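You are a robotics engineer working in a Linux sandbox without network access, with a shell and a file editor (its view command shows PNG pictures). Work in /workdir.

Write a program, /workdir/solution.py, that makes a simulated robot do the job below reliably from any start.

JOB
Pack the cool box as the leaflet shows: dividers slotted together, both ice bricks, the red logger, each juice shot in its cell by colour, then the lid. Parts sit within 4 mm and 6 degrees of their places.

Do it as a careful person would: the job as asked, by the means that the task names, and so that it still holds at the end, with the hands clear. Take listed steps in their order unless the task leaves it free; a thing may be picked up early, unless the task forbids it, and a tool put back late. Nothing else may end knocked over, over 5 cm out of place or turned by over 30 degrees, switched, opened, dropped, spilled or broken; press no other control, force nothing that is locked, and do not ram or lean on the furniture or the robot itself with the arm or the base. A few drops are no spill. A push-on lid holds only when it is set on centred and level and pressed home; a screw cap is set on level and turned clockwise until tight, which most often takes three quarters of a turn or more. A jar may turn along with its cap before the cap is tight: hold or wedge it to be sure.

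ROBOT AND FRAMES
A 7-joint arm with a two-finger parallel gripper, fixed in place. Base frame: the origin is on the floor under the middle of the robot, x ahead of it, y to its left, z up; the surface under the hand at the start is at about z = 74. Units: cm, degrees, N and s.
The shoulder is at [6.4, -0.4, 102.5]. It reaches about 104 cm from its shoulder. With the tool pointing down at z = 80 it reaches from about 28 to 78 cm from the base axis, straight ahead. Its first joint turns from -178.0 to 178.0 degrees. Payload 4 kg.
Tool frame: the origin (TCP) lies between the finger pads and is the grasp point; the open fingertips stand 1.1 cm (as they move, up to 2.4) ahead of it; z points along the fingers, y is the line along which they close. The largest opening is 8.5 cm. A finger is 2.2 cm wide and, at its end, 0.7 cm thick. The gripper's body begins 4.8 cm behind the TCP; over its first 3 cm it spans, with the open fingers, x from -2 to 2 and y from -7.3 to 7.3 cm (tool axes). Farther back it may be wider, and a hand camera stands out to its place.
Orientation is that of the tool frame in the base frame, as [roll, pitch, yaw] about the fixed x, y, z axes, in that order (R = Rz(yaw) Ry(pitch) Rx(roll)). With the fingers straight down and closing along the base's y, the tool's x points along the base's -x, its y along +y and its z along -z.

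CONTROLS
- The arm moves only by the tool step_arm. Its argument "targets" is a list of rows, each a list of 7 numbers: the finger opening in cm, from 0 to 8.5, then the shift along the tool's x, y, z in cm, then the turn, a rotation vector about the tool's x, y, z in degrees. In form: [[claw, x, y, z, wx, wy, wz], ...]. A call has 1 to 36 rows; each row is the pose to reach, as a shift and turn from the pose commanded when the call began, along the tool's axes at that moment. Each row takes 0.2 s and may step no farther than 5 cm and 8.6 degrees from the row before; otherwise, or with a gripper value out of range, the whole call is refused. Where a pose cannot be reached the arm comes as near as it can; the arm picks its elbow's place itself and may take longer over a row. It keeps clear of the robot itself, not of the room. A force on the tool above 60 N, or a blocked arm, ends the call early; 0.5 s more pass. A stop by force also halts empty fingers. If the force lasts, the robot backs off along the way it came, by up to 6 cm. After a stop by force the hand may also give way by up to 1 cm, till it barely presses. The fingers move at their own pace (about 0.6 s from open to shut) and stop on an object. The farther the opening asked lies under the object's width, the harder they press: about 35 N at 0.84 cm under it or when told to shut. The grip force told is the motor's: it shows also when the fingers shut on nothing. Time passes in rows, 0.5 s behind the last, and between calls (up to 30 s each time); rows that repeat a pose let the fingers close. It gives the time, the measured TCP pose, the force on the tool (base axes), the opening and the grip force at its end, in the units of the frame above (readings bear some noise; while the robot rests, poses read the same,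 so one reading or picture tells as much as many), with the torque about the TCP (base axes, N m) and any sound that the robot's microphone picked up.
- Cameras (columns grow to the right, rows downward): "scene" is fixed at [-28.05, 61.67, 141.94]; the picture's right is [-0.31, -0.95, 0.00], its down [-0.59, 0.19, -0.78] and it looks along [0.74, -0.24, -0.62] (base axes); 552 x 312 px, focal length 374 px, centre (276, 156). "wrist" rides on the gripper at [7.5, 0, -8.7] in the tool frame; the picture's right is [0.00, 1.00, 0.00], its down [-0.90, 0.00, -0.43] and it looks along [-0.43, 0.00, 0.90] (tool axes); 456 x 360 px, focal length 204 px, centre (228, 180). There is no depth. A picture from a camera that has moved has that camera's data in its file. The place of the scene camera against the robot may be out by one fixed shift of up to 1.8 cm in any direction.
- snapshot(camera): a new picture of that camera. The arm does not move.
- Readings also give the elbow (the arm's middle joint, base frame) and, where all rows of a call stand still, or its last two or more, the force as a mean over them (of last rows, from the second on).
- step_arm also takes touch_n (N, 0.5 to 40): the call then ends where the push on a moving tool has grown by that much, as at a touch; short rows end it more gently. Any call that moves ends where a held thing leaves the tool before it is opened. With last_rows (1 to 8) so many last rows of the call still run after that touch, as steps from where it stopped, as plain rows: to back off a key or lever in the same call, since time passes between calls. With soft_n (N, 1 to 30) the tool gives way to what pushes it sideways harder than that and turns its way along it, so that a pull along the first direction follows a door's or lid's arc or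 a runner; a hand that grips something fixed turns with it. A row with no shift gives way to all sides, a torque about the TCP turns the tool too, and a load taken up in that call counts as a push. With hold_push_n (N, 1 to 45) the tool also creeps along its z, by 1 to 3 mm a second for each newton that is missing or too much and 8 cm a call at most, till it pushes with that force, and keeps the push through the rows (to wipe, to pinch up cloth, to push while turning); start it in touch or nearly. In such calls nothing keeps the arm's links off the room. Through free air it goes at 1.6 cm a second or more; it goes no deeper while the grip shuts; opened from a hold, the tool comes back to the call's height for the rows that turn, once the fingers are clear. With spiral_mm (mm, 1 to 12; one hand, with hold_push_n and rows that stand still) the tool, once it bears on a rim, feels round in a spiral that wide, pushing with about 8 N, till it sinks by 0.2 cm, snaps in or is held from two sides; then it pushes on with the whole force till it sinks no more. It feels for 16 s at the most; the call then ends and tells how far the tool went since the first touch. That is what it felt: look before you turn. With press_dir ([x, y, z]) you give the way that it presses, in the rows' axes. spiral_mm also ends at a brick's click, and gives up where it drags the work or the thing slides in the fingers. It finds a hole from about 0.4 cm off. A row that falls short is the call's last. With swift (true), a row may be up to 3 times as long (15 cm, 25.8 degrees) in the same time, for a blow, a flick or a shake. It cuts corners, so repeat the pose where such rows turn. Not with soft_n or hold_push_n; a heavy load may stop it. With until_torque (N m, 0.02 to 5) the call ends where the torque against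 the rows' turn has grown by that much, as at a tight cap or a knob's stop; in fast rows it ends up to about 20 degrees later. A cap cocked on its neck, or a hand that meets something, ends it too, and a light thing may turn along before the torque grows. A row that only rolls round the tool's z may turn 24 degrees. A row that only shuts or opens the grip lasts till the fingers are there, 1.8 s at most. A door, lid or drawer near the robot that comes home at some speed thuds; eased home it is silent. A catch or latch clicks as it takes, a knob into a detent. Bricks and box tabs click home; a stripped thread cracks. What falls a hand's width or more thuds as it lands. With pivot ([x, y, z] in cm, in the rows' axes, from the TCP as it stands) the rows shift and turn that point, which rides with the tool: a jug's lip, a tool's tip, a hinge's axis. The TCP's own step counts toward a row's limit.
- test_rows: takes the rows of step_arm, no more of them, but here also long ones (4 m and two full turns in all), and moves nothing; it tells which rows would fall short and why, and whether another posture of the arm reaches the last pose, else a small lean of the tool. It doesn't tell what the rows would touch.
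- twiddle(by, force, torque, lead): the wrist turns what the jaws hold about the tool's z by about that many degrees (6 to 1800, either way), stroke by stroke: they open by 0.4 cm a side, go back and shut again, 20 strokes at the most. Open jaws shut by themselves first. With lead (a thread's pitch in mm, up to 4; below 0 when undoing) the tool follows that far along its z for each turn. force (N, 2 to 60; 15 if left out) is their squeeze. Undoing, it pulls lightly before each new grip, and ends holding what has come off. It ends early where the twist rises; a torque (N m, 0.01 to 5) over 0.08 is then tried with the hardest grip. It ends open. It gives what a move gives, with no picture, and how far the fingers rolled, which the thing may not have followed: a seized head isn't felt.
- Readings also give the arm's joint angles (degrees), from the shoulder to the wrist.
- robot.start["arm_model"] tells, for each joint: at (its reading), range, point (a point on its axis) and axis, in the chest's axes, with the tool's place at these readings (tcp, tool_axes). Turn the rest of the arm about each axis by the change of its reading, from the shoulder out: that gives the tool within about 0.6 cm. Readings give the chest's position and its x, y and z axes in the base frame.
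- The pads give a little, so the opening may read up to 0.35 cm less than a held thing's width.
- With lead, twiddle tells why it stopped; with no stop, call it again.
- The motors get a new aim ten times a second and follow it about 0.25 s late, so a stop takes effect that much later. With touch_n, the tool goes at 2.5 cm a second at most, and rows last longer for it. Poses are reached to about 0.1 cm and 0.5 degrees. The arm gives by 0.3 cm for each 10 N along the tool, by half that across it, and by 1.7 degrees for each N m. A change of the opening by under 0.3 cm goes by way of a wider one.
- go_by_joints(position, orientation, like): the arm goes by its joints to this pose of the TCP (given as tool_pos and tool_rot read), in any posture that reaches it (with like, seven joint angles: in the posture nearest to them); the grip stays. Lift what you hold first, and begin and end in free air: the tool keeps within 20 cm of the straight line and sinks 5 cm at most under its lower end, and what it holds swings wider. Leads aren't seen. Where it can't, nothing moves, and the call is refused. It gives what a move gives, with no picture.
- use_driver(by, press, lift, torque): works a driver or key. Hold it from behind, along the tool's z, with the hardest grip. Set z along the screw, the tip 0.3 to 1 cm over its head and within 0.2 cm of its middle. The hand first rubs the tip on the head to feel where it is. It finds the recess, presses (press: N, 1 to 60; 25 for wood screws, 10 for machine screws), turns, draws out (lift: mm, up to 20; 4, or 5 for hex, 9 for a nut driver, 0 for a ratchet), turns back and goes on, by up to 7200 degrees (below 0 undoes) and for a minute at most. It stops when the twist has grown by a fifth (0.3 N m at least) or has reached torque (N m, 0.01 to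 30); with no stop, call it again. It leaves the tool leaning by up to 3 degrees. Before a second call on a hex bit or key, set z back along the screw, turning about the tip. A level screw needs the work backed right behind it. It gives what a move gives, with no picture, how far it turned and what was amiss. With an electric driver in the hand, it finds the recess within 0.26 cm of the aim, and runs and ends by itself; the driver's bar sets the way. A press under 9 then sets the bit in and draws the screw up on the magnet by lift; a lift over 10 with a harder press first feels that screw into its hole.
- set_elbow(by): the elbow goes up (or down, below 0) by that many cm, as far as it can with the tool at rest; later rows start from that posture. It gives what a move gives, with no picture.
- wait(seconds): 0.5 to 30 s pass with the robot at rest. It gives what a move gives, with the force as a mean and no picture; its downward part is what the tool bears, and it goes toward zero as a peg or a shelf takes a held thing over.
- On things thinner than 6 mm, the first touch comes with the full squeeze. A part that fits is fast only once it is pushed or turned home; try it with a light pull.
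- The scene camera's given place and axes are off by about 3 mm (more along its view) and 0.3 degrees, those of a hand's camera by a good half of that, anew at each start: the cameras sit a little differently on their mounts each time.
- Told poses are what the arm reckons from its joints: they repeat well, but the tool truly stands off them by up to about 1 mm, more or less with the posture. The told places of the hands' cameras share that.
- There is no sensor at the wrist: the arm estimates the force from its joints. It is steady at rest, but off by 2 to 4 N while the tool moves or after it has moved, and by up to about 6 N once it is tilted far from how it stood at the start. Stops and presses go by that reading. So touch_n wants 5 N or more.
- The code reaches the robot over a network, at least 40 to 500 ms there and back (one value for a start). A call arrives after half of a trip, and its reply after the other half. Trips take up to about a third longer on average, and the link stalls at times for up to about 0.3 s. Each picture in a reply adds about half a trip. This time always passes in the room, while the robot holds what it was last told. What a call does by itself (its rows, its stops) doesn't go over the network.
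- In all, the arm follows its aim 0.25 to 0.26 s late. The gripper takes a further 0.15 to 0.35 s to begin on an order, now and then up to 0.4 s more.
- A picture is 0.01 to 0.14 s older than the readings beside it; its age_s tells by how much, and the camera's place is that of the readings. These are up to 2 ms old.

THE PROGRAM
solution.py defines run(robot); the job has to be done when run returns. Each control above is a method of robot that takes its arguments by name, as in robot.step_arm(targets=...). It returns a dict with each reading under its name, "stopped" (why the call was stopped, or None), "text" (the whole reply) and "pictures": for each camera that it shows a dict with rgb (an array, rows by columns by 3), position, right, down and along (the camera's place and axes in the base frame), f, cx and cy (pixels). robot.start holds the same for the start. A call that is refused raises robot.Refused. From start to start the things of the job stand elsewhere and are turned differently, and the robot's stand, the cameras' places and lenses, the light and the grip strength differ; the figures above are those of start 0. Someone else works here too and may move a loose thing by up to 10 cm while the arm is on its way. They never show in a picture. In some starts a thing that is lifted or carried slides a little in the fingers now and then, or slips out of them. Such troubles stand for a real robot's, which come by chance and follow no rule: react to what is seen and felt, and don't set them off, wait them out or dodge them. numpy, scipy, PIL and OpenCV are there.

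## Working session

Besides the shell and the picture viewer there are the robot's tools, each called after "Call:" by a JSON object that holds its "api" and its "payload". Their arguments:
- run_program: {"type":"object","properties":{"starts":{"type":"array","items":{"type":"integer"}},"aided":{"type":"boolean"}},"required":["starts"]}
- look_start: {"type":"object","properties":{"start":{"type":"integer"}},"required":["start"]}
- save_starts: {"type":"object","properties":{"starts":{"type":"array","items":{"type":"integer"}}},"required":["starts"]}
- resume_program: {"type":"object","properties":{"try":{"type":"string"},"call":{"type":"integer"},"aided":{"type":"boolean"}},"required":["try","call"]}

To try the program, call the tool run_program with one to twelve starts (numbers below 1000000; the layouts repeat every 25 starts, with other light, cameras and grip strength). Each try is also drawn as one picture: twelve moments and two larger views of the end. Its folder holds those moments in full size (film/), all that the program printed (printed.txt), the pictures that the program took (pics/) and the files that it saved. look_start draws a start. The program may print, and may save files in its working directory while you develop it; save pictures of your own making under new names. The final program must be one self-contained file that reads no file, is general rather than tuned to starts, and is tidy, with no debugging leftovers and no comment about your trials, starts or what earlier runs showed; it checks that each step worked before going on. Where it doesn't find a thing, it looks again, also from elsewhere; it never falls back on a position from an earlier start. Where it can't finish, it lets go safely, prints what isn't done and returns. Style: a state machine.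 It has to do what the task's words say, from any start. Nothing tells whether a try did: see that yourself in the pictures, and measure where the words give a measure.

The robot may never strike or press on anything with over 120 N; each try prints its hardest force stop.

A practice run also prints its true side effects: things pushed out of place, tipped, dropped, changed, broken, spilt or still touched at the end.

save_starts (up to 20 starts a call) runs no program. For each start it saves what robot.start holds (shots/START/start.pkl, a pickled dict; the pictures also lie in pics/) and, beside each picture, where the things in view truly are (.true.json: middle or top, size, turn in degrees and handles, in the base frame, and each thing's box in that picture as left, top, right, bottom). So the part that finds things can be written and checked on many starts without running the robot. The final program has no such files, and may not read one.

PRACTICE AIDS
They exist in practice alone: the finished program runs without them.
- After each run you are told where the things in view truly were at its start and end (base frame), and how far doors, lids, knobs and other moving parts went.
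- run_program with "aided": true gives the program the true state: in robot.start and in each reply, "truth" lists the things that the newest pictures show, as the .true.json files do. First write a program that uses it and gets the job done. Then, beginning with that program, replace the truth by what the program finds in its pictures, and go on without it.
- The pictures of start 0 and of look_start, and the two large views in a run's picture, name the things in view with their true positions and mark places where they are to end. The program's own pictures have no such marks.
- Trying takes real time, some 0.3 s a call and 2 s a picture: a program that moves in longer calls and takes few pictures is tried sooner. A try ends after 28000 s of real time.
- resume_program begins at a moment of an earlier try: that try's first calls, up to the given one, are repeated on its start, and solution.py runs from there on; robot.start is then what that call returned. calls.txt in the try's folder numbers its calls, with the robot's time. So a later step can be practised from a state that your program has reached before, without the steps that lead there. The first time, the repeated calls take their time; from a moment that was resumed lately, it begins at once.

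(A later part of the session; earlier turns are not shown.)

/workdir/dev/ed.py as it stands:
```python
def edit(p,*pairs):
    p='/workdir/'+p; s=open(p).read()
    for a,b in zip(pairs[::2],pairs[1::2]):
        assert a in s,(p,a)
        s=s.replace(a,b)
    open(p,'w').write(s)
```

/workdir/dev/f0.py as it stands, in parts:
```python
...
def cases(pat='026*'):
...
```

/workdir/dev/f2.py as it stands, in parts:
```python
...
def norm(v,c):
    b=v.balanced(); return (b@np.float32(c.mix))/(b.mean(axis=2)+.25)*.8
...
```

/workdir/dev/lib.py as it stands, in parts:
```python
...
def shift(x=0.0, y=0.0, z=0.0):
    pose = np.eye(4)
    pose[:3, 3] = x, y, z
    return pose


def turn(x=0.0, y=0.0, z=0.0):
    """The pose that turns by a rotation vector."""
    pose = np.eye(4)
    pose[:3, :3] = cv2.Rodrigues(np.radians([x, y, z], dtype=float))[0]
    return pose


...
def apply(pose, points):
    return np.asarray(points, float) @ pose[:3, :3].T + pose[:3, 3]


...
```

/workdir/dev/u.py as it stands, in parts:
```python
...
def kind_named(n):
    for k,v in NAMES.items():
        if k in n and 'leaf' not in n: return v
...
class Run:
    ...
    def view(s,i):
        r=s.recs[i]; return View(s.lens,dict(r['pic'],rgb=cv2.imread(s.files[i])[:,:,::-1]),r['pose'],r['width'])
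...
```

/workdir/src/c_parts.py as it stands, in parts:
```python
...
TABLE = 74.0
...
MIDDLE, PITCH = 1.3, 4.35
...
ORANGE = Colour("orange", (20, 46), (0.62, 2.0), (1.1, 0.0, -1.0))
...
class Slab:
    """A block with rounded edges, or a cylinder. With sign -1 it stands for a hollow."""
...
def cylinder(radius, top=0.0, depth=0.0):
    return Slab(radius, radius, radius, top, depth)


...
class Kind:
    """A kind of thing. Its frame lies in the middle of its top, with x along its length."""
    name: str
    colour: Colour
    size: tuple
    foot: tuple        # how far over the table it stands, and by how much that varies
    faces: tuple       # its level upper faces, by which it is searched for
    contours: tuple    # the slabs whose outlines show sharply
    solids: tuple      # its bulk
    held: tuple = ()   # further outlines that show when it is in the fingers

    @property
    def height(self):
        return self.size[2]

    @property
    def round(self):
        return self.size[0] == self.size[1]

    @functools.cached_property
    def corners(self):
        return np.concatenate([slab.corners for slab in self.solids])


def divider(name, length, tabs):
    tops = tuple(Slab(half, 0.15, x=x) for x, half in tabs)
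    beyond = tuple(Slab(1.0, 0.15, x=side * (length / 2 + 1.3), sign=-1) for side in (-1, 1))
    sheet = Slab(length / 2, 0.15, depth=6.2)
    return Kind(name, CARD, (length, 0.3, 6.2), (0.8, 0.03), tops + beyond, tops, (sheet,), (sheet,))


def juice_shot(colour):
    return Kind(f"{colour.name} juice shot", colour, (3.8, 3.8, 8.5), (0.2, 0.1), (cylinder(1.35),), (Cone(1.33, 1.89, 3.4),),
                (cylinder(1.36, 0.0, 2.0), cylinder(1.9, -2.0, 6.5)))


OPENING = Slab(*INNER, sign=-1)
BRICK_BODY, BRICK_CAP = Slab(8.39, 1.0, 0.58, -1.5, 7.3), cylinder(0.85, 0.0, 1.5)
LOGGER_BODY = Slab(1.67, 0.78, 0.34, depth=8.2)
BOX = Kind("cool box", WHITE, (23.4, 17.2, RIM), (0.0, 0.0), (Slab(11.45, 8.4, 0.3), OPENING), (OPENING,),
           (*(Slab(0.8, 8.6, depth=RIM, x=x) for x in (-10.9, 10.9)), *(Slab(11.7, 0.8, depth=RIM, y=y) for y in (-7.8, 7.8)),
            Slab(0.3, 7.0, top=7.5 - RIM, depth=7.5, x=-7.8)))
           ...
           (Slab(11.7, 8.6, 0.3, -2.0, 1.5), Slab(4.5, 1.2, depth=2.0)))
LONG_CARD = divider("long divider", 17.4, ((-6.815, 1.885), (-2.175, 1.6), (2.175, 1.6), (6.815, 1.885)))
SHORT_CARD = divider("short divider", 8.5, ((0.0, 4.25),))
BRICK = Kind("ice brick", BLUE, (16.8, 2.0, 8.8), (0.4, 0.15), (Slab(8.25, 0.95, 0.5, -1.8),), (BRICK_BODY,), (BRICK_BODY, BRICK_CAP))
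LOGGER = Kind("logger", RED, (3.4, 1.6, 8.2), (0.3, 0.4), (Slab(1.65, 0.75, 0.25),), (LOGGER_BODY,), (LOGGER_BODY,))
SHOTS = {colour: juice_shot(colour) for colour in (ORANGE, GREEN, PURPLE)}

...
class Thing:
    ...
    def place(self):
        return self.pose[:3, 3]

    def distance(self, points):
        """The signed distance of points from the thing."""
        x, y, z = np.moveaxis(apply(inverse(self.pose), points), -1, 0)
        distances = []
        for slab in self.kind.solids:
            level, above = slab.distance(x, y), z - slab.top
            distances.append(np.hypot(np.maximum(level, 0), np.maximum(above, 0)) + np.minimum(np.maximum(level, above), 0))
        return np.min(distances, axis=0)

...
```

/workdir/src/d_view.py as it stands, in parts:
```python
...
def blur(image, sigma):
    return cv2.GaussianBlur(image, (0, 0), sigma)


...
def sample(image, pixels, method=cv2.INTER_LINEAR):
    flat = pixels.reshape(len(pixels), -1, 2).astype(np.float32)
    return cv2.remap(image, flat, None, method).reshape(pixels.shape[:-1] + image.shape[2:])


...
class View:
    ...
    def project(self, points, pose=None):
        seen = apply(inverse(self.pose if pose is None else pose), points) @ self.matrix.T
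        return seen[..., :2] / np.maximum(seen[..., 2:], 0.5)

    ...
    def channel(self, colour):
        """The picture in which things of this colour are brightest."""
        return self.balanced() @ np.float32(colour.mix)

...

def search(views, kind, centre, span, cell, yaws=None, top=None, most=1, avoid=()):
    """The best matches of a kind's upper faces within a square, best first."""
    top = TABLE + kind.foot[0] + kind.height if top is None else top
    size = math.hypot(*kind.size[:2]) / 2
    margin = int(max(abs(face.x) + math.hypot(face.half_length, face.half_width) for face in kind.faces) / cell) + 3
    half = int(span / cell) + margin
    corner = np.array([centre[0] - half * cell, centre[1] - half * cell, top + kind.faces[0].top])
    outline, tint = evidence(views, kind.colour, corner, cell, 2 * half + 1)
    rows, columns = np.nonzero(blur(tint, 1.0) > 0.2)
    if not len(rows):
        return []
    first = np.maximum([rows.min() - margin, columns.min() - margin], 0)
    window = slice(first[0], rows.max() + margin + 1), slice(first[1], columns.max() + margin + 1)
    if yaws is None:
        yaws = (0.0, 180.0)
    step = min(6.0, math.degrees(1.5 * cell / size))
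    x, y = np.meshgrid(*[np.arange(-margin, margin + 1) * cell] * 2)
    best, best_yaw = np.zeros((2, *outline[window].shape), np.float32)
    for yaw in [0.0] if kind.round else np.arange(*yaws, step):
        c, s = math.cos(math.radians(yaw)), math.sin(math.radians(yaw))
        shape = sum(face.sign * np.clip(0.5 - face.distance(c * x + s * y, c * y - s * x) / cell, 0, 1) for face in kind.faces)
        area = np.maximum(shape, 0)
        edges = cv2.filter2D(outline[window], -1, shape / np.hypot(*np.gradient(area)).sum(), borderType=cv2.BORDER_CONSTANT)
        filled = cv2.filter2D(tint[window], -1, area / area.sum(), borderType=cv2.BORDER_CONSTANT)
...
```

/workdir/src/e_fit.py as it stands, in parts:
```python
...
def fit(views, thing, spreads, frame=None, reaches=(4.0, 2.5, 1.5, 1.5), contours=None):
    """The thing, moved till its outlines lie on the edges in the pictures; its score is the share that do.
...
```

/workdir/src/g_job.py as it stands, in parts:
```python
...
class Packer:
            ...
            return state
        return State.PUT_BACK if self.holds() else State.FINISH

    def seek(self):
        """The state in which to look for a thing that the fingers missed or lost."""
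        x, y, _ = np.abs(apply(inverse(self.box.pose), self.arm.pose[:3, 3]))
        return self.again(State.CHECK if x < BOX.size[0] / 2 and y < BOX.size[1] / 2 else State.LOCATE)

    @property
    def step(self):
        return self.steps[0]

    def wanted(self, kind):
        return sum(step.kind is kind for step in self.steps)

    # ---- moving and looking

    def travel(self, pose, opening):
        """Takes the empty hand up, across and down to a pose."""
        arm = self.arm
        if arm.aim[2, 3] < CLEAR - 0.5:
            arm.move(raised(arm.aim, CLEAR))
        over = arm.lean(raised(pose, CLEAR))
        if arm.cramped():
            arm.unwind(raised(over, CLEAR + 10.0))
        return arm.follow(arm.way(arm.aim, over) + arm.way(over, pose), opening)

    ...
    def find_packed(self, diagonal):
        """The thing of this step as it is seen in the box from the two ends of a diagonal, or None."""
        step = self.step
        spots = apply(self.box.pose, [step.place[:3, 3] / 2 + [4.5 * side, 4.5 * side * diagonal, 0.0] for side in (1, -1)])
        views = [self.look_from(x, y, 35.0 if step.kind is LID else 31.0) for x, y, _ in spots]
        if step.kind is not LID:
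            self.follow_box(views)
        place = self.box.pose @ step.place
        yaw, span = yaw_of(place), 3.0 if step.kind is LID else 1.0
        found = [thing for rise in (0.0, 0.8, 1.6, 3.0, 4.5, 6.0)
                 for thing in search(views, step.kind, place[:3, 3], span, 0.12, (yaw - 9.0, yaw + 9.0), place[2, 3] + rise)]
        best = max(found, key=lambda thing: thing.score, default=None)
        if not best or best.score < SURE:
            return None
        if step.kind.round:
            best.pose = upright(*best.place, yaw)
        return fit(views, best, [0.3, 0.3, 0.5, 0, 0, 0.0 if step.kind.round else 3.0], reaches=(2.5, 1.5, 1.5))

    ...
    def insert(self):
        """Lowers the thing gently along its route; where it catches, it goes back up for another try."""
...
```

```bash
cd /workdir && cat dev/smoke.sh dev/build.py dev/log.py dev/inj3.py dev/inj4.py dev/ed.py dev/u.py
```

```text
#!/bin/bash
# build with the given extra files and smoke-test
cd /workdir; python3 dev/build.py "$@" && python3 -c "import solution; print(len(solution.packing_list()),'steps')" && (python3 -m pyflakes solution.py 2>/dev/null; true)
import sys,glob
src=''.join(open(f).read() for f in sorted(glob.glob('/workdir/src/*.py')))
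open('/workdir/dev/lib.py','w').write(src)
extra=''.join('\n\n'+open('/workdir/dev/'+f).read() for f in sys.argv[1:])
open('/workdir/solution.py','w').write(src+extra)
# ---- dev logging
import pickle,time,traceback,os
np.set_printoptions(precision=2,suppress=True,linewidth=200)
_NAMES={'cool box':BOX,'lid':LID,'long':LONG_CARD,'short':SHORT_CARD,'brick':BRICK,'logger':LOGGER,'orange':SHOTS[ORANGE],'green':SHOTS[GREEN],'purple':SHOTS[PURPLE]}
def _kind(n):
    for k,v in _NAMES.items():
        if k in n: return v
def _pack(t): return t and (t.kind.name,t.pose,t.score)
def _unpack(t): return t and Thing(_kind(t[0]),t[1],t[2])
RESUME=None; STOP=16
def inject(p,state,k,S): return state
def run(robot):
    log=open('log.txt','w'); recs=[]; cps=[]; S=dict(n=0,truth=[],state='',known=[])
    def P(*x): print(*x,file=log,flush=True)
    def both(*x): P(*x); print(*x)
    old=RESUME and pickle.load(open(f'/workdir/runs/{RESUME[0]}/data.pkl','rb'))
    class Spy:
        start={**old['start'],**robot.start} if old else robot.start; Refused=robot.Refused
        def __getattr__(self,name):
            def call(**k):
                S['n']+=1; r=getattr(robot,name)(**k)
                if name=='snapshot':
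                    S['truth']=r.get('truth',[]); a=p.arm
                    recs.append(dict(call=S['n'],name=S['state'],step=16-len(p.steps),pic={k:v for k,v in r['pictures']['wrist'].items() if k!='rgb'},pose=a.pose,aim=a.aim,width=a.width,truth=S['truth'],grasp=p.grasp,box=p.box and p.box.pose,thing=p.thing and p.thing.pose,error=p.lens.error,white=p.lens.white))
                else:
                    S['t']=r['t']; S['last']={k:v for k,v in r.items() if k not in('pictures','truth')}
                    if r['stopped'] or r.get('sound') or np.linalg.norm(r['force'])>12:
                        P('    call',S['n'],(r['stopped'] or '')[:60],np.array(r['force']),r['grip_width'],r.get('sound') or '')
                    S['fmax']=max(S.get('fmax',0),np.linalg.norm(r['force']))
                extra=set(r)-{'stopped','text','t','tool_pos','tool_rot','force','ft_torque','grip_width','finger_force','joint angles','elbow','chest position','chest axes','truth','pictures','mean force',"joints allow a turn about the tool's z of"}
                extra={k for k in extra if not k.startswith('stopped')}
                if extra and name!='snapshot': P('    extra',S['n'],{k:r[k] for k in extra}); notes.append(f'X{S["n"]}:'+str(sorted(extra))[2:14])
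                return r
            return call
    def vs_truth(t,frame=None):
        c=apply(t.pose,[0,0,-t.kind.height/2]); T=[u for u in S['truth'] if _kind(u['name']) is t.kind]
        if not T: return ''
        u=min(T,key=lambda u:np.linalg.norm(c-u['centre'])); R=(t.pose if frame is None else frame)[:3,:3]
        return f"err{R.T@(c-u['centre'])} yaw{0 if t.kind.round else wrap(yaw_of(t.pose)-u['yaw'],180):.1f} tilt{tilt_of(t.pose):.1f}/{u['tilt']}"
    g=globals(); fit0,search0=g['fit'],g['search']
    def fit1(views,thing,*a,**k):
        r=fit0(views,thing,*a,**k); d=inverse(thing.pose)@r.pose
        P(f'      fit {r.kind.name[:9]} {r.score:.2f} d{d[:3,3]}{rotation_vector(d)}',vs_truth(r)); return r
    def search1(views,kind,*a,**k):
        r=search0(views,kind,*a,**k); P(f'      search {kind.name[:9]}',*[f'{t.score:.2f}{t.place[:2]}' for t in r]); return r
    g['fit'],g['search']=fit1,search1
    hl=Packer.height_left
    def hl1(self): S['left']=hl(self); return S['left']
    Packer.height_left=hl1
    notes=[]; state=State.SURVEY; t0=time.time()
    if old:
        c=[c for c in old['cps'] if c['call']==RESUME[1]][-1]; Spy.start={**Spy.start,**c['last']}
    p=Packer(Spy())
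    if old:
        state=State[c['state']]; p.steps=p.steps[c['step']:]; p.box,p.thing=_unpack(c['box']),_unpack(c['thing']); p.things=[p.thing if t is c['thing'] or np.array_equal(t[1],c['thing'][1]) else _unpack(t) for t in c['things']]
        p.planned,p.grasp,p.tries,p.catches,p.lens.error,p.lens.white,p.arm.aim,p.arm.opening=c['rest']; S['n']=c['call']
    try:
        while state is not State.END:
            st=p.steps[0] if p.steps else None; k=16-len(p.steps); n0=S['n']
            if k>STOP: break
            cps.append(dict(call=n0,state=state.name,step=k,box=_pack(p.box),thing=_pack(p.thing),things=[_pack(t) for t in p.things],last=S.get('last',{}),rest=(p.planned,p.grasp,p.tries,p.catches,p.lens.error,p.lens.white,p.arm.aim,p.arm.opening)))
            state=inject(p,state,k,S); S['state']=state.name.lower()
            P(f"{state.name} {k} {st.kind.name if st else ''} call {n0} t {S.get('t')}")
            exp=p.thing and p.thing.place
            new=p.enter(state)
            if state is State.LOCATE and new is State.AIM and np.linalg.norm(p.thing.place-exp)>1.5: notes.append(f'{k}:moved{np.linalg.norm(p.thing.place-exp):.0f}')
            if state in(State.AIM,State.RESEAT):
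                T=[u for u in S['truth'] if _kind(u['name']) is st.kind and np.linalg.norm((u['centre']-p.thing.place)[:2])<1.5]; S['true']=T and T[0]
            if state is State.PICK and S.get('true'): S['rel']=apply(inverse(p.arm.pose),S['true']['centre']); S['up']=p.arm.pose[2,:3].copy()
            elif state is State.PICK: S['rel']=None
            if state is State.ALIGN and S.get('rel') is not None:
                c=apply(p.arm.pose,S['rel']); T=[u for u in S['truth'] if _kind(u['name']) is st.kind and np.linalg.norm(u['centre']-c)<3]
                if T:
                    d=(p.arm.pose@turn(y=-tilt_of(p.grasp))@DOWN)[:3,:3].T@(T[0]['centre']-c); dt=T[0]['tilt']-math.degrees(math.acos(min(1,(p.arm.pose[:3,:3]@S['up'])[2]))); P('    slide',d,round(dt,1))
                    if np.linalg.norm(d)>.3 or abs(dt)>2.5: notes.append(f'{k}:slid{np.linalg.norm(d):.1f}/{dt:.0f}')
                    S['rel']=apply(inverse(p.arm.pose),T[0]['centre'])
            B=[u for u in S['truth'] if 'cool box' in u['name']]
            if B and p.box: B=upright(*B[0]['centre'][:2],85.4,yaw_of(p.box.pose)+wrap(B[0]['yaw']-yaw_of(p.box.pose),180))
            else: B=None
            if state is State.CHECK and k==14 and B is not None:
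                worst=[]
                for j,q in enumerate(packing_list()[:15]):
                    Q=B@q.place; c=apply(Q,[0,0,-q.kind.height/2]); T=[u for u in S['truth'] if _kind(u['name']) is q.kind and np.linalg.norm(u['centre']-c)<2]
                    if T:
                        d=B[:3,:3].T@(T[0]['centre']-c); a=0 if q.kind.round else wrap(T[0]['yaw']-yaw_of(Q),180); P('    final',j,d,round(a),T[0]['tilt']); worst.append((round(float(np.linalg.norm(d)),2),max(abs(round(a)),T[0]['tilt']),j))
                notes.append(f'final n{len(worst)} pos{max(worst)} ang{max(worst,key=lambda w:w[1])}')
            if state is State.PICK and new is State.CARRY: P('    width',p.arm.width,'tilt',round(tilt_of(p.grasp)),'roll',round(p.arm.roll(p.arm.pose)),'lean',round(tilt_of(p.held),1))
            if state is State.ALIGN: P('    held',vs_truth(Thing(st.kind,p.held),p.box.pose),'w',p.arm.width)
            if state is State.INSERT:
                P(f'    left {S["left"]:.2f}',p.arm.force,'lean',round(tilt_of(p.held),1))
                if new is not State.RELEASE: notes.append(f'{k}:catch{S["left"]:.1f}')
            if state is State.CHECK:
                m=inverse(p.box.pose@st.place)@p.thing.pose; P('    seen',k,m[:3,3],round(yaw_of(m),1))
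                if B is not None: P('    placed',vs_truth(Thing(st.kind,B@st.place),B))
            if S.get('lost') and S['truth'] and state in(State.LOCATE,State.CHECK):
                T=min([u for u in S['truth'] if _kind(u['name']) is st.kind] or [None],key=lambda u:u and np.linalg.norm(u['centre']-S['lost'][0])); notes.append(T and f"(now {np.linalg.norm((T['centre']-S['lost'][0])[:2]):.1f} off, tilt {T['tilt']})"); S['lost']=None
            if state is State.CARRY and not p.holds(): S['lost']=[p.thing.place]
            nxt={State.SURVEY:State.CHOOSE,State.LOCATE:State.AIM,State.AIM:State.PICK,State.PICK:State.CARRY,State.CARRY:State.ALIGN,State.ALIGN:State.INSERT,State.RELEASE:State.CHECK,State.CHECK:State.CHOOSE}
            if nxt.get(state,new) is not new or new in(State.SURVEY,State.PUT_BACK): notes.append(f'{k}:{state.name}>{new.name}@{S["n"]}')
            state=new
    except Exception:
        both(traceback.format_exc()[-700:])
    finally:
        both('notes',*notes,'| t',S.get('t'),'calls',S['n'],'fmax',round(S.get('fmax',0)))
        pickle.dump(dict(start={k:v for k,v in Spy.start.items() if k!='pictures'},recs=recs,cps=cps),open('data.pkl','wb'))
RESUME=('026_start221',105)
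def inject(p,state,k,S):
    arm=p.arm
    def show(txt):
        p.snap(); C=[u for u in S['truth'] if 'short' in u['name'] and u['tilt']>20]
        print(txt,'tcp',arm.pose[:3,3],'w',arm.width,'ff',S['last']['finger_force'],arm.force,C and {k:v for k,v in C[0].items() if k not in('name','size')})
    pose=tool_down([53.7,21.1,73.9+tip_ahead(7.2)],-93.0+180)
    p.travel(arm.lean(shift(z=4)@pose),7.2); show('over')
    arm.move(arm.lean(pose),step=.3,touch_n=6.0); show('down')
    for w in (6.6,6.1):
        arm.follow([arm.aim]*3,w); show(w)
    arm.move(arm.lean(shift(z=6)@pose),step=1.0); show('up')
    for w in (5.75,5.4,0.0):
        arm.follow([arm.aim]*3,w); show(w)
    return State.FINISH
import random
def drop_in_carry(p,n):
    arm=p.arm; real=arm.robot
    class Once:
        Refused=real.Refused
        def step_arm(self,targets,**k):
            arm.robot=real
            rows=[[r[0] if i<n else p.step.width+1.0,*r[1:]] for i,r in enumerate(targets[:n+4])]
            r=real.step_arm(targets=rows,**k); return dict(r,stopped='dropped')
    arm.robot=Once(); p.bring(p.on_route(p.route[0])); arm.grip(0.0)
def inject(p,state,k,S):
    if 'plan' not in S:
        S['plan']=[0,4,6,7,8,9] if random.random()<.3 else [1,2,3,4,8,12]; S['keep']=[0] if 1 in S['plan'] else []
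    while state is State.CHOOSE and p.steps and 16-len(p.steps) not in S['plan']+S['keep']: p.steps.pop(0)
    if state is State.CARRY and k in S['plan']:
        n=random.randint(4,13 if k<4 else 10); kind=p.step.kind
        drop_in_carry(p,n); at=p.arm.pose[:3,3]
        S['state']='first'; p.look_from(*p.thing.place[:2],40.0)
        T=[u for u in S['truth'] if _kind(u['name']) is kind and not any(np.linalg.norm((t.place-u['centre'])[:2])<2.0 and u['tilt']<3 for t in p.things if t.kind is kind)
           and not any(np.linalg.norm(np.subtract(u['centre'],c))<.5 for c in S['known'])]
        if T:
            u=min(T,key=lambda u:np.linalg.norm((u['centre']-at)[:2])); S['known'].append(u['centre'])
            print(k,'n',n,'off',round(np.linalg.norm((u['centre']-p.thing.place)[:2]),1),'tilt',u['tilt'],'z',u['foot_top_z'],end=' | ')
            if u['tilt']>3:
                S['state']='fallen'; b=heading(u['centre']-p.arm.shoulder)
                for d in((-9,0),(0,9),(4,0),(0,-9)): p.look_from(*apply(upright(*u['centre'],b),[*d,0])[:2],28.5)
        else: print(k,'n',n,'gone',end=' | ')
        p.steps.pop(0); p.tries=0
        while p.steps and 16-len(p.steps) not in S['plan']: p.steps.pop(0)
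        if not p.steps:
            S['state']='rescan'; p.scan({},heading(p.box.place-p.arm.shoulder),58.0); return State.FINISH
        return State.CHOOSE
    return state
def edit(p,*pairs):
    p='/workdir/'+p; s=open(p).read()
    for a,b in zip(pairs[::2],pairs[1::2]):
        assert a in s,(p,a)
        s=s.replace(a,b)
    open(p,'w').write(s)
from lib import *
from t2 import zoom,hull,grid
import pickle,glob,re,sys,time
np.set_printoptions(precision=2,suppress=True,linewidth=200)
NAMES={'cool box':BOX,'lid':LID,'long':LONG_CARD,'short':SHORT_CARD,'brick':BRICK,'logger':LOGGER,'orange':SHOTS[ORANGE],'green':SHOTS[GREEN],'purple':SHOTS[PURPLE]}
def kind_named(n):
    for k,v in NAMES.items():
        if k in n and 'leaf' not in n: return v
STEPS=packing_list()
class Run:
        s.path=path; s.name=path.split('/')[-1]; d=pickle.load(open(path+'/data.pkl','rb')); s.recs=d['recs']; s.start=d['start']
        s.files=sorted(glob.glob(path+'/pics/*_wrist.png'),key=lambda f:int(f.split('/')[-1].split('_')[0]))[1:]
        s.lens=Lens(); s.lens.error=s.recs[-1]['error']; s.lens.white=s.recs[-1]['white']
    def view(s,i):
        r=s.recs[i]; return View(s.lens,dict(r['pic'],rgb=cv2.imread(s.files[i])[:,:,::-1]),r['pose'],r['width'])
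    def truth(s,i,kind,near):
        T=[u for u in s.recs[i]['truth'] if kind_named(u['name']) is kind and np.linalg.norm(np.subtract(u['centre'],near)[:2])<2]
        if T: u=T[0]; return Thing(kind,upright(*u['centre'][:2],u['centre'][2]+kind.height/2,u['yaw']),u['tilt'])
def runs(pat): return [Run(p) for p in sorted(glob.glob('/workdir/runs/'+pat)) if glob.glob(p+'/data.pkl')]
```

```bash
cd /workdir && cat dev/f0.py dev/f1.py; cat dev/sh.py; ls runs | tail -50
```

```text
from u import *
def cases(pat='026*'):
    out=[]
    for R in runs(pat):
        for i,r in enumerate(R.recs):
            if r['name']=='first' and i+4<len(R.recs) and R.recs[i+1]['name']=='fallen':
                kind=STEPS[r['step']].kind
                c=np.mean([R.recs[j]['pic']['position'] for j in range(i+1,i+5)],axis=0)
                T=[u for j in range(i,i+5) for u in R.recs[j]['truth'] if kind_named(u['name']) is kind and u['tilt']>3]
                u=min(T,key=lambda u:np.linalg.norm((u['centre']-c)[:2]))
                if u['centre'][2]>70: out.append((R,i,kind,u))
    return out
if __name__=='__main__':
    ims=[]
    for n,(R,i,kind,u) in enumerate(cases()):
        v=R.view(i+1); ims.append(zoom(v,v.project(u['centre']),75,1.4,txt=f"{n} {R.name[9:]} {u['tilt']}",gamma=.8))
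    grid(ims,7); print(len(ims))
from f0 import *
@functools.lru_cache(maxsize=None)
def lying(kind):
    length,width,height=kind.size
    face=Slab(length/2,height/2,0.2)
    return Kind(kind.name,kind.colour,(length,height,width),(1.0 if width<1 else -0.3*width,0),(face,),(face,),(face,))
def marks(kind):
    if kind is LONG_CARD: return [(x,0,z) for x in(-PITCH,0,PITCH) for z in(-.4,-1.2,-2.2)]
    if kind is SHORT_CARD: return [(0,0,z) for z in(-5.8,-5,-4)]
    if kind is LOGGER: return [(x,-.8,z) for x in(-.8,.8) for z in(-1.2,-2.2)]
    return [(x,0,z) for x in(-1.7,1.7) for z in(-.4,-1.0)]
def find_fallen(views,kind,centre,verbose=False):
    flat=lying(kind); h=kind.height
    found=[t for rise in(-1,0.3,1.6) for t in search(views,flat,centre,5.0,0.2,top=TABLE+flat.foot[0]+flat.height+rise)]
    best=max(found,key=lambda t:t.score)
    frame=best.pose@shift(z=-kind.size[1]*0.2)
    res=[]
    card=kind.colour is CARD
    for flip in (0,) if card else (0,180):
        for tilt in ((0,0),(30,0),(-30,0),(0,20),(0,-20)) if card else ((0,0),):
            f=frame@turn(*tilt)
            t=Thing(kind,f@turn(z=flip)@shift(y=h/2)@turn(x=-90))
            res.append(fit(views,t,[1,1,1.5,20,0 if kind.round else 20,15],f,(10,7,5,3.5,2.5,1.5,1.5),kind.solids))
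    if verbose: print([round(t.score,2) for t in found],[round(t.score,2) for t in res],end=' ')
    def tint(t):
        pts=apply(t.pose,marks(kind))[None]
        return sum(sample(blur(v.channel(kind.colour),.6),v.project(pts)).mean() for v in views)/len(views)
    t=max(res,key=lambda t:t.score)
    both=[t,Thing(kind,t.pose@shift(z=-h)@turn(y=180),t.score)] if card else res
    if verbose: print('tint',[round(float(tint(t)),2) for t in both],end=' ')
    return min(both,key=tint)
if __name__=='__main__':
  ims=[]
  for n,(R,i,kind,u) in enumerate(cases()):
    if kind is BRICK: continue
    views=[R.view(j) for j in range(i+1,i+5)]; t0=time.time()
    print(n,kind.name[:6],end=' ')
    t=find_fallen(views,kind,np.array(u['centre'])+[1.5,-1,0],True)
    c=apply(t.pose,[0,0,-kind.height/2]); print('err',c-u['centre'],'tilt',round(math.degrees(math.acos(t.pose[2,2]))),u['tilt'],f'{time.time()-t0:.1f}s')
    v=views[0]; ims.append(zoom(v,v.project(u['centre']),75,1.3,[hull(v,apply(t.pose,s.corners)) for s in kind.solids],[(v.project(apply(t.pose,marks(kind))),(255,0,255))],txt=f"{n}",gamma=.8))
  grid(ims,7)
import sys,pickle,cv2,numpy as np,re,glob
# sh.py run regex cols scale [max] [skip]   (matches "call:step:state")
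R=glob.glob(f'/workdir/runs/{sys.argv[1]}*')[0]; d=pickle.load(open(R+'/data.pkl','rb')); cols=int(sys.argv[3]); sc=float(sys.argv[4]); ims=[]
for i,r in enumerate(d['recs']):
    n=f"{r.get('call',i)}:{r.get('step','')}:{r['name']}"
    if re.search(sys.argv[2],n):
        im=r['pic']['rgb'][:,:,::-1] if 'rgb' in r['pic'] else cv2.imread(sorted(glob.glob(R+'/pics/*_wrist.png'),key=lambda f:int(f.split('/')[-1].split('_')[0]))[i+1])
        im=cv2.resize(im,None,fx=sc,fy=sc,interpolation=cv2.INTER_CUBIC if sc>1 else cv2.INTER_AREA).copy(); cv2.putText(im,n,(5,15),0,.5,(0,255,255),1); ims.append(im)
k=int(sys.argv[6]) if len(sys.argv)>6 else 0
ims=ims[k:k+(int(sys.argv[5]) if len(sys.argv)>5 else 16)]
while len(ims)%cols: ims.append(ims[0]*0)
cv2.imwrite('/workdir/view/a.png',np.vstack([np.hstack(ims[i:i+cols]) for i in range(0,len(ims),cols)]))
018_start5
018_start6
019_start0
019_start1
019_start12
019_start13
019_start2
019_start3
019_start5
019_start6
020_start1
021_start1
021_start2
022_start2
023_start1
023_start11
023_start12
023_start13
023_start15
023_start16
023_start17
023_start18
023_start19
023_start7
023_start8
023_start9
024_start100
024_start102
024_start103
024_start104
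024_start105
024_start106
024_start110
024_start114
024_start120
024_start121
024_start122
024_start123
025_start2
026_start200
026_start201
026_start202
026_start203
026_start204
026_start205
026_start207
026_start208
026_start209
026_start221
027_start221
```

View /workdir/start0/pics/000_scene.png

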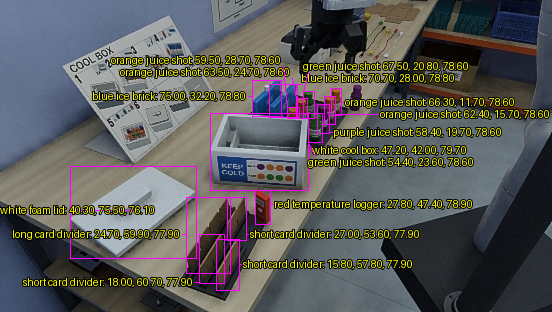

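```bash
cd /workdir && dev/smoke.sh && cp solution.py dev/clean_v1.py && cd dev && python3 f0.py && cat t2.py | head -40
```

```text
16 steps
28
from t1 import *
K=dict(long=LONG_CARD,short=SHORT_CARD,brick=BRICK,logger=LOGGER,shot=SHOTS[ORANGE],lid=LID)
def zoom(v,c,half,sc,polys=(),dots=(),txt='',gamma=.7):
    x0,y0=np.round(np.array(c)-half).astype(int); M=np.array([[sc,0,(-x0+.5)*sc-.5],[0,sc,(-y0+.5)*sc-.5]],float); n=int(2*half*sc)
    im=cv2.warpAffine((255*(v.rgb[:,:,::-1]/255)**gamma).astype('u1'),M,(n,n),flags=cv2.INTER_CUBIC)
    for p in polys: cv2.polylines(im,[np.round((p@M[:,:2].T+M[:,2])*16).astype('i4')],True,(0,255,0),1,cv2.LINE_AA,4)
    for p,col in dots:
        for u in p: cv2.circle(im,tuple(np.round((u@M[:,:2].T+M[:,2])*16).astype(int)),20,col,-1,cv2.LINE_AA,4)
    cv2.putText(im,txt,(3,14),0,.5,(0,255,255),1); return im
def hull(v,P): u=v.project(P).astype('f'); return cv2.convexHull(u)[:,0]
def grid(ims,cols):
    ims=list(ims)
    while len(ims)%cols: ims.append(ims[0]*0)
    cv2.imwrite('/workdir/view/a.png',np.vstack([np.hstack(ims[i:i+cols]) for i in range(0,len(ims),cols)]))
if __name__=='__main__':
    s,d=load('../runs/011_start7/data.pkl'); L=lens_of(s); ims=[]
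    for i,half,sc in((27,130,1.8),(28,130,1.8),(37,58.5,4),(38,58.5,4),(47,58.5,4),(48,58.5,4),(77,130,1.8),(46,58.5,4)):
        r=d['recs'][i]; v=View(L,r['pic'],r['pose'],r['width']); k=K[r['name'].split('_')[0]]; O=r['O'] if 'hover' not in r['name'] else r['pose']@inverse(r['G'])
        ims.append(zoom(v,v.project(apply(O,[0,0,-2])),half,sc,[hull(v,apply(O,slab_corners(x))) for x in k.solids],txt=r['name']))
    for i in(6,8,28,38):
        r=d['recs'][i]; v=View(L,r['pic'],r['pose'],r['width'])
        ims.append(zoom(v,[117,243],117,2,[hull(v,apply(v.tool,x)) for x in hand_solids(v.opening)],txt=r['name'],gamma=.5))
    grid(ims,4)
```

Call:
{"api": "run_program", "payload": {"starts": [302,304]}}

```text
start 302: the program ran to its end; ended at 789 s after 381 calls; force stops 0; side effects: none; picture: runs/028_start302/film.png
truly, at the start (base frame, cm): white cool box middle [51.4, 51.3, 79.7], turned 48.0 degrees; white foam lid middle [39.2, 77.0, 76.1], turned 85.0 degrees; long card divider middle [24.8, 65.8, 77.9], turned -45.0 degrees; short card divider middle [18.2, 67.3, 77.9], turned -45.0 degrees; short card divider middle [26.3, 59.3, 77.9], turned -45.0 degrees; short card divider middle [15.7, 64.8, 77.9], turned -45.0 degrees; red temperature logger middle [29.1, 51.6, 78.1], turned -136.0 degrees; blue ice brick middle [70.7, 35.1, 78.8], turned -45.0 degrees; blue ice brick middle [75.0, 39.3, 78.8], turned -45.0 degrees; orange juice shot middle [63.5, 31.8, 78.6], turned -45.0 degrees; green juice shot middle [44.0, 32.4, 78.2], turned -84.0 degrees; green juice shot middle [67.5, 27.9, 78.6], turned 29.0 degrees; orange juice shot middle [56.3, 18.5, 78.2], turned 72.0 degrees; purple juice shot middle [58.4, 26.7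, 78.6], turned 103.0 degrees; orange juice shot middle [62.4, 22.8, 78.6], turned 140.0 degrees; orange juice shot middle [59.5, 35.8, 78.6], turned 177.0 degrees
truly, at the end (base frame, cm): white cool box middle [51.7, 51.6, 79.7], turned 48.0 degrees; white foam lid middle [51.7, 51.5, 86.8], turned 48.0 degrees; grey cold tray middle [67.3, 31.7, 74.8], turned -45.0 degrees
The cool box is packed and shut.

start 304: the program ran to its end; ended at 744 s after 378 calls; force stops 0; side effects: none; picture: runs/028_start304/film.png
truly, at the start (base frame, cm): white cool box middle [47.5, 49.1, 79.7], turned 144.0 degrees; white foam lid middle [29.9, 70.3, 76.1], turned -51.0 degrees; long card divider middle [17.7, 58.8, 77.9], turned -45.0 degrees; short card divider middle [11.2, 60.2, 77.9], turned -45.0 degrees; short card divider middle [19.2, 52.2, 77.9], turned -45.0 degrees; short card divider middle [8.6, 57.7, 77.9], turned -45.0 degrees; red temperature logger middle [27.6, 44.3, 78.1], turned -58.0 degrees; blue ice brick middle [63.6, 28.0, 78.8], turned -45.0 degrees; blue ice brick middle [67.9, 32.2, 78.8], turned -45.0 degrees; orange juice shot middle [56.4, 24.7, 78.6], turned -45.0 degrees; green juice shot middle [47.4, 23.6, 78.6], turned -8.0 degrees; green juice shot middle [59.5, 19.8, 78.6], turned -122.0 degrees; orange juice shot middle [54.4, 6.5, 78.2], turned -69.0 degrees; purple juice shot middle [39.6, 26.7, 78.2], turned -100.0 degrees; orange juice shot middle [55.3, 15.7, 78.6], turned 140.0 degrees; orange juice shot middle [52.5, 28.7, 78.6], turned 177.0 degrees
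truly, at the end (base frame, cm): white cool box middle [47.4, 49.1, 79.7], turned 144.0 degrees; white foam lid middle [47.3, 49.1, 86.8], turned 144.0 degrees; cool box leaflet middle [71.7, 71.2, 87.3], turned -37.0 degrees; grey cold tray middle [60.2, 24.6, 74.8], turned -45.0 degrees
The cool box is packed and shut.
```

View /workdir/view/a.png

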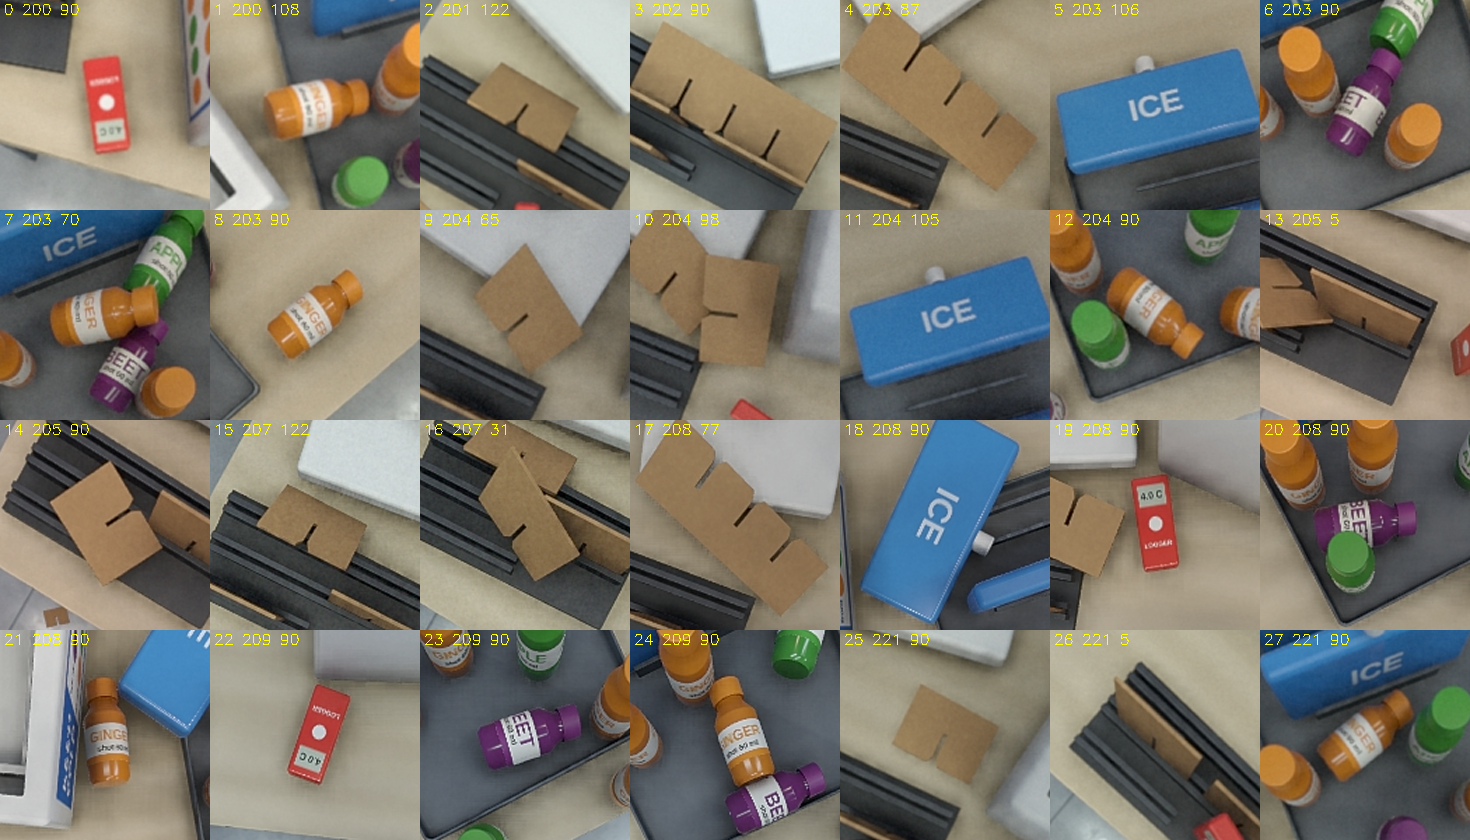

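```bash
cd /workdir && cat runs/027_start221/printed.txt | cut -c1-330; cp -r src dev/src_v1
cat > /tmp/e1.py <<'EOF'
import sys; sys.path.insert(0,'/workdir/dev')
from ed import edit
edit('src/c_parts.py',
'''    held: tuple = ()   # further outlines that show when it is in the fingers
''','''    held: tuple = ()   # further outlines that show when it is in the fingers
    gaps: tuple = ()   # points without its colour, which tell its top from its bottom when it lies
''',
'''        return np.concatenate([slab.corners for slab in self.solids])


def divider(name, length, tabs):
''','''        return np.concatenate([slab.corners for slab in self.solids])

    @functools.cached_property
    def lying(self):
        """The kind as which it is searched for when it has fallen over."""
        length, width, height = self.size
        face = Slab(length / 2, height / 2, 0.2)
        return Kind(self.name, self.colour, (length, height, 0.2 * width), (1.5, 1.2), (face,), (face,), (face,))

    @property
    def laid(self):
        """Its pose in the frame that it has when it lies: in its middle, with y toward its top and z up."""
        return shift(y=self.height / 2) @ turn(x=-90.0)


def divider(name, length, tabs, slots):
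''',
'''tops + beyond, tops, (sheet,), (sheet,))
''','''tops + beyond, tops, (sheet,), (sheet,), slots)
''',
'''(cylinder(1.36, 0.0, 2.0), cylinder(1.9, -2.0, 6.5)))
''','''(cylinder(1.36, 0.0, 2.0), cylinder(1.9, -2.0, 6.5)), gaps=lattice((-1.7, 1.7), 0.0, (-0.4, -1.0)))
''',
'''def juice_shot(colour):
''','''def lattice(xs, y, zs):
    return tuple((x, y, z) for x in xs for z in zs)


def juice_shot(colour):
''',
'''(2.175, 1.6), (6.815, 1.885)))
''','''(2.175, 1.6), (6.815, 1.885)),
                    lattice((-PITCH, 0.0, PITCH), 0.0, (-0.4, -1.2, -2.2)))
''',
'''((0.0, 4.25),))
''','''((0.0, 4.25),), lattice((0.0,), 0.0, (-4.0, -5.0, -5.8)))
''',
'''(LOGGER_BODY,), (LOGGER_BODY,))
''','''(LOGGER_BODY,), (LOGGER_BODY,),
              gaps=lattice((-0.8, 0.8), -0.8, (-1.2, -2.2)))
''',
'''    def distance(self, points):
        """The signed distance of points from the thing."""
''','''    @property
    def middle(self):
        return apply(self.pose, [0.0, 0.0, -self.kind.height / 2])

    @property
    def lies(self):
        return self.pose[2, 2] < 0.7

    def distance(self, points):
        """The signed distance of points from the thing."""
''')
open('/workdir/src/e_fit.py','a').write('''


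def find_askew(views, kind, centre, rises, avoid):
    """The thing near a place, in whatever way it stands or lies, or None. rises: the heights at which to seek it."""
    def guesses(shape):
        found = [thing for rise in rises for thing in search(views, shape, centre, 9.0, 0.2, rise=rise, avoid=avoid)]
        return [thing.pose for thing in sorted(found, key=lambda thing: -thing.score)[:1]]

    def fitted(pose):
        return fit(views, Thing(kind, pose), [1.0, 1.0, 1.0, 20.0, 20.0, 0.0 if kind.round else 20.0],
                   pose @ shift(z=-kind.height / 2), (10.0, 7.0, 5.0, 3.5, 2.5, 1.5, 1.5), kind.solids)

    def filled(thing):
        points = apply(thing.pose, [kind.gaps])
        return sum(sample(blur(view.channel(kind.colour), 0.6), view.project(points)).mean() for view in views)

    things = [fitted(pose) for pose in guesses(kind)]
    for pose in guesses(kind.lying) if kind.gaps else []:
        things.append(min((fitted(pose @ turn(z=yaw) @ kind.laid) for yaw in (0.0, 180.0)), key=filled))
    return things
''')
edit('src/d_view.py','yaws=None, top=None, most=1','yaws=(0.0, 180.0), rise=0.0, most=1',
'''first."""
    top = TABLE + kind.foot[0] + kind.height if top is None else top
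''','''first. rise: how far over its usual height it is."""
    top = TABLE + kind.foot[0] + kind.height + rise
''','''    if yaws is None:
        yaws = (0.0, 180.0)
''','')
edit('src/g_job.py','''        found = [thing for rise in (0.0, 0.8, 1.6, 3.0, 4.5, 6.0)
                 for thing in search(views, step.kind, place[:3, 3], span, 0.12, (yaw - 9.0, yaw + 9.0), place[2, 3] + rise)]
''','''        seat = place[2, 3] - step.kind.height - step.kind.foot[0] - TABLE
        found = [thing for rise in (0.0, 0.8, 1.6, 3.0, 4.5, 6.0)
                 for thing in search(views, step.kind, place[:3, 3], span, 0.12, (yaw - 9.0, yaw + 9.0), seat + rise)]
''')
EOF
python3 /tmp/e1.py && dev/smoke.sh && cat > dev/f5.py <<'EOF'
from f0 import *
rng=np.random.default_rng(1)
for n,(R,i,kind,u) in enumerate(cases()):
    views=[R.view(j) for j in range(i+1,i+5)]; t0=time.time(); box=Thing(BOX,R.recs[i]['box'])
    T=[w for j in range(i,i+5) for w in R.recs[j]['truth']]
    print(n,kind.name[:6],u['tilt'],end=': ')
    for k in [kind]+[k for k in (SHORT_CARD,LONG_CARD,SHOTS[ORANGE],LOGGER) if k is not kind]:
        if k is not kind: print(' |',k.name[:3],end=' ')
        for t in find_askew(views,k,np.array(u['centre'])+[3,-2,0],(-1.2,0,1.2),[box]):
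            W=[w for w in T if kind_named(w['name']) is k]; w=W and min(W,key=lambda w:np.linalg.norm(t.middle-w['centre']))
            e=np.linalg.norm(t.middle-w['centre']) if w else 99; a=math.degrees(math.acos(min(1,t.pose[2,2])))
            if k is kind: print(f"[{t.score:.2f} e{e:.2f} {a:.0f}/{w['tilt']}]",end='')
            elif e>1: print(f'{t.score:.2f}',end=' ')
    print(f' {time.time()-t0:.0f}s')
EOF
cd dev && python3 f5.py
```

```text
over tcp [53.68 21.09 79.43] w 7.24 ff 0.1 [-1.  -1.2 -1. ] {'centre': [53.7, 21.1, 74.1], 'yaw': -93.0, 'tilt': 90, 'foot_top_z': [74.0, 74.3]}
down tcp [53.74 21.07 75.56] w 7.24 ff 0.2 [ 0.  -1.6  0.2] {'centre': [53.7, 21.1, 74.1], 'yaw': -93.0, 'tilt': 90, 'foot_top_z': [74.0, 74.3]}
6.6 tcp [53.78 21.11 75.72] w 6.66 ff 2.0 [ 0.3 -0.8  4.7] {'centre': [53.7, 21.1, 74.1], 'yaw': -93.0, 'tilt': 90, 'foot_top_z': [74.0, 74.3]}
6.1 tcp [53.75 21.12 75.86] w 6.19 ff 2.6 [-0.5 -2.4  4.5] {'centre': [53.7, 21.1, 74.1], 'yaw': -93.0, 'tilt': 90, 'foot_top_z': [74.0, 74.3]}
up tcp [53.58 21.08 81.04] w 6.19 ff 2.1 [ 0.1 -2.2 -0.8] {'centre': [53.6, 21.0, 79.3], 'yaw': -93.0, 'tilt': 90, 'foot_top_z': [79.2, 79.5]}
5.75 tcp [53.58 21.07 81.03] w 6.19 ff 22.0 [ 0.7 -1.7 -0.9] {'centre': [53.6, 21.0, 79.3], 'yaw': -93.0, 'tilt': 90, 'foot_top_z': [79.2, 79.5]}
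5.4 tcp [53.58 21.07 81.03] w 6.19 ff 37.9 [ 0.3 -1.4 -1.2] {'centre': [53.6, 21.0, 79.3], 'yaw': -93.0, 'tilt': 90, 'foot_top_z': [79.2, 79.5]}
0.0 tcp [53.58 21.07 81.03] w 6.19 ff 37.6 [ 0.5 -0.5 -1.1] {'centre': [53.6, 21.0, 79.3], 'yaw': -93.0, 'tilt': 90, 'foot_top_z': [79.2, 79.5]}
Not done: ice brick, ice brick, logger, purple juice shot, orange juice shot, orange juice shot, purple juice shot, orange juice shot, green juice shot, green juice shot, orange juice shot, lid
notes | t 210.2 calls 123 fmax 5
16 steps
0 logger 90: [0.27 e2.44 2/90][0.84 e0.18 86/90] | sho 0.16 0.37  | lon 0.18  | ora  8s
1 orange 108: [0.43 e0.22 0/0][0.50 e0.26 107/108] | sho 0.35 0.26  | lon 0.29  | log  8s
2 short  122: [0.75 e0.23 3/0][0.94 e0.09 122/122] | lon 0.42 0.28  | ora  | log 0.28  7s
3 long d 90: [0.54 e4.91 8/90][0.80 e0.13 89/90] | sho 0.76  | ora  | log 0.15  7s
4 long d 87: [0.34 e10.05 7/87][0.92 e0.13 87/87] | sho 0.86 0.86  | ora  | log 0.42  7s
5 ice br 106: [0.76 e0.13 0/0] | sho  | lon  | ora  | log  6s
6 purple 90: [0.30 e14.46 9/90][0.46 e0.15 91/90] | sho 0.25  | lon 0.40  | ora 0.22  | log  6s
7 orange 70: [0.47 e0.13 0/0][0.52 e0.25 66/70] | sho 0.22 0.21  | lon  | log  6s
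8 orange 90: [0.14 e4.44 11/90][0.37 e0.46 87/90] | sho 0.29 0.39  | lon 0.32  | log  5s
9 short  65: [0.46 e2.83 17/65][0.94 e0.27 64/65] | lon 0.37 0.36  | ora  | log 0.14  6s
10 short  98: [0.18 e4.21 13/65][0.73 e0.27 64/65] | lon 0.16 0.21  | ora  | log 0.23  6s
11 ice br 105: [0.31 e2.84 1/105] | sho  | lon  | ora  | log  6s
12 orange 90: [0.22 e1.25 5/50][0.53 e0.24 89/90] | sho 0.17 0.19  | lon 0.56  | log  6s
13 short  5: [0.68 e0.27 6/5][0.19 e0.87 70/51] | lon 0.38 0.20  | ora 0.20  | log 0.30  6s
14 short  90: [0.68 e0.33 3/6][0.81 e0.11 91/90] | lon 0.39 0.47  | ora  | log 0.19  6s
15 short  122: [0.76 e0.12 4/0][0.45 e0.79 103/122] | lon 0.38 0.43  | ora  | log  5s
16 short  31: [0.72 e0.20 4/6][0.88 e0.16 122/122] | lon 0.51 0.42  | ora  | log  5s
17 long d 77: [0.38 e11.13 3/77][0.93 e0.14 77/77] | sho 0.34 0.83  | ora  | log 0.16  6s
18 ice br 90: [0.81 e0.10 0/0] | sho 0.24 0.20  | lon  | ora  | log  7s
19 logger 90: [0.30 e0.89 6/90][0.87 e0.03 90/90] | sho 0.23 0.44  | lon 0.20 0.24  | ora  6s
20 purple 90: [0.27 e2.29 4/90][0.55 e0.32 88/90] | sho 0.18  | lon  | ora 0.20  | log  6s
21 orange 90: [0.26 e1.19 11/0][0.14 e2.78 85/0] | sho 0.30  | lon 0.34  | log  6s
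22 logger 90: [0.29 e0.91 9/90][0.88 e0.31 88/90] | sho 0.44  | lon 0.19  | ora  5s
23 purple 90: [0.22 e1.96 9/90][0.53 e0.45 87/90] | sho 0.15 0.27  | lon  | ora 0.16  | log  6s
24 orange 90: [0.49 e0.33 0/0][0.56 e0.39 90/90] | sho 0.27  | lon  | log  5s
25 short  90: [0.20 e6.29 5/90][0.96 e0.14 91/90] | lon 0.10 0.48  | ora  | log  5s
26 short  5: [0.82 e0.13 1/0][0.96 e0.11 92/90] | lon 0.43 0.48  | ora  | log 0.29  5s
27 orange 90: [0.46 e0.06 1/0][0.41 e0.32 89/90] | sho 0.25 0.40  | lon 0.22  | log  6s
```

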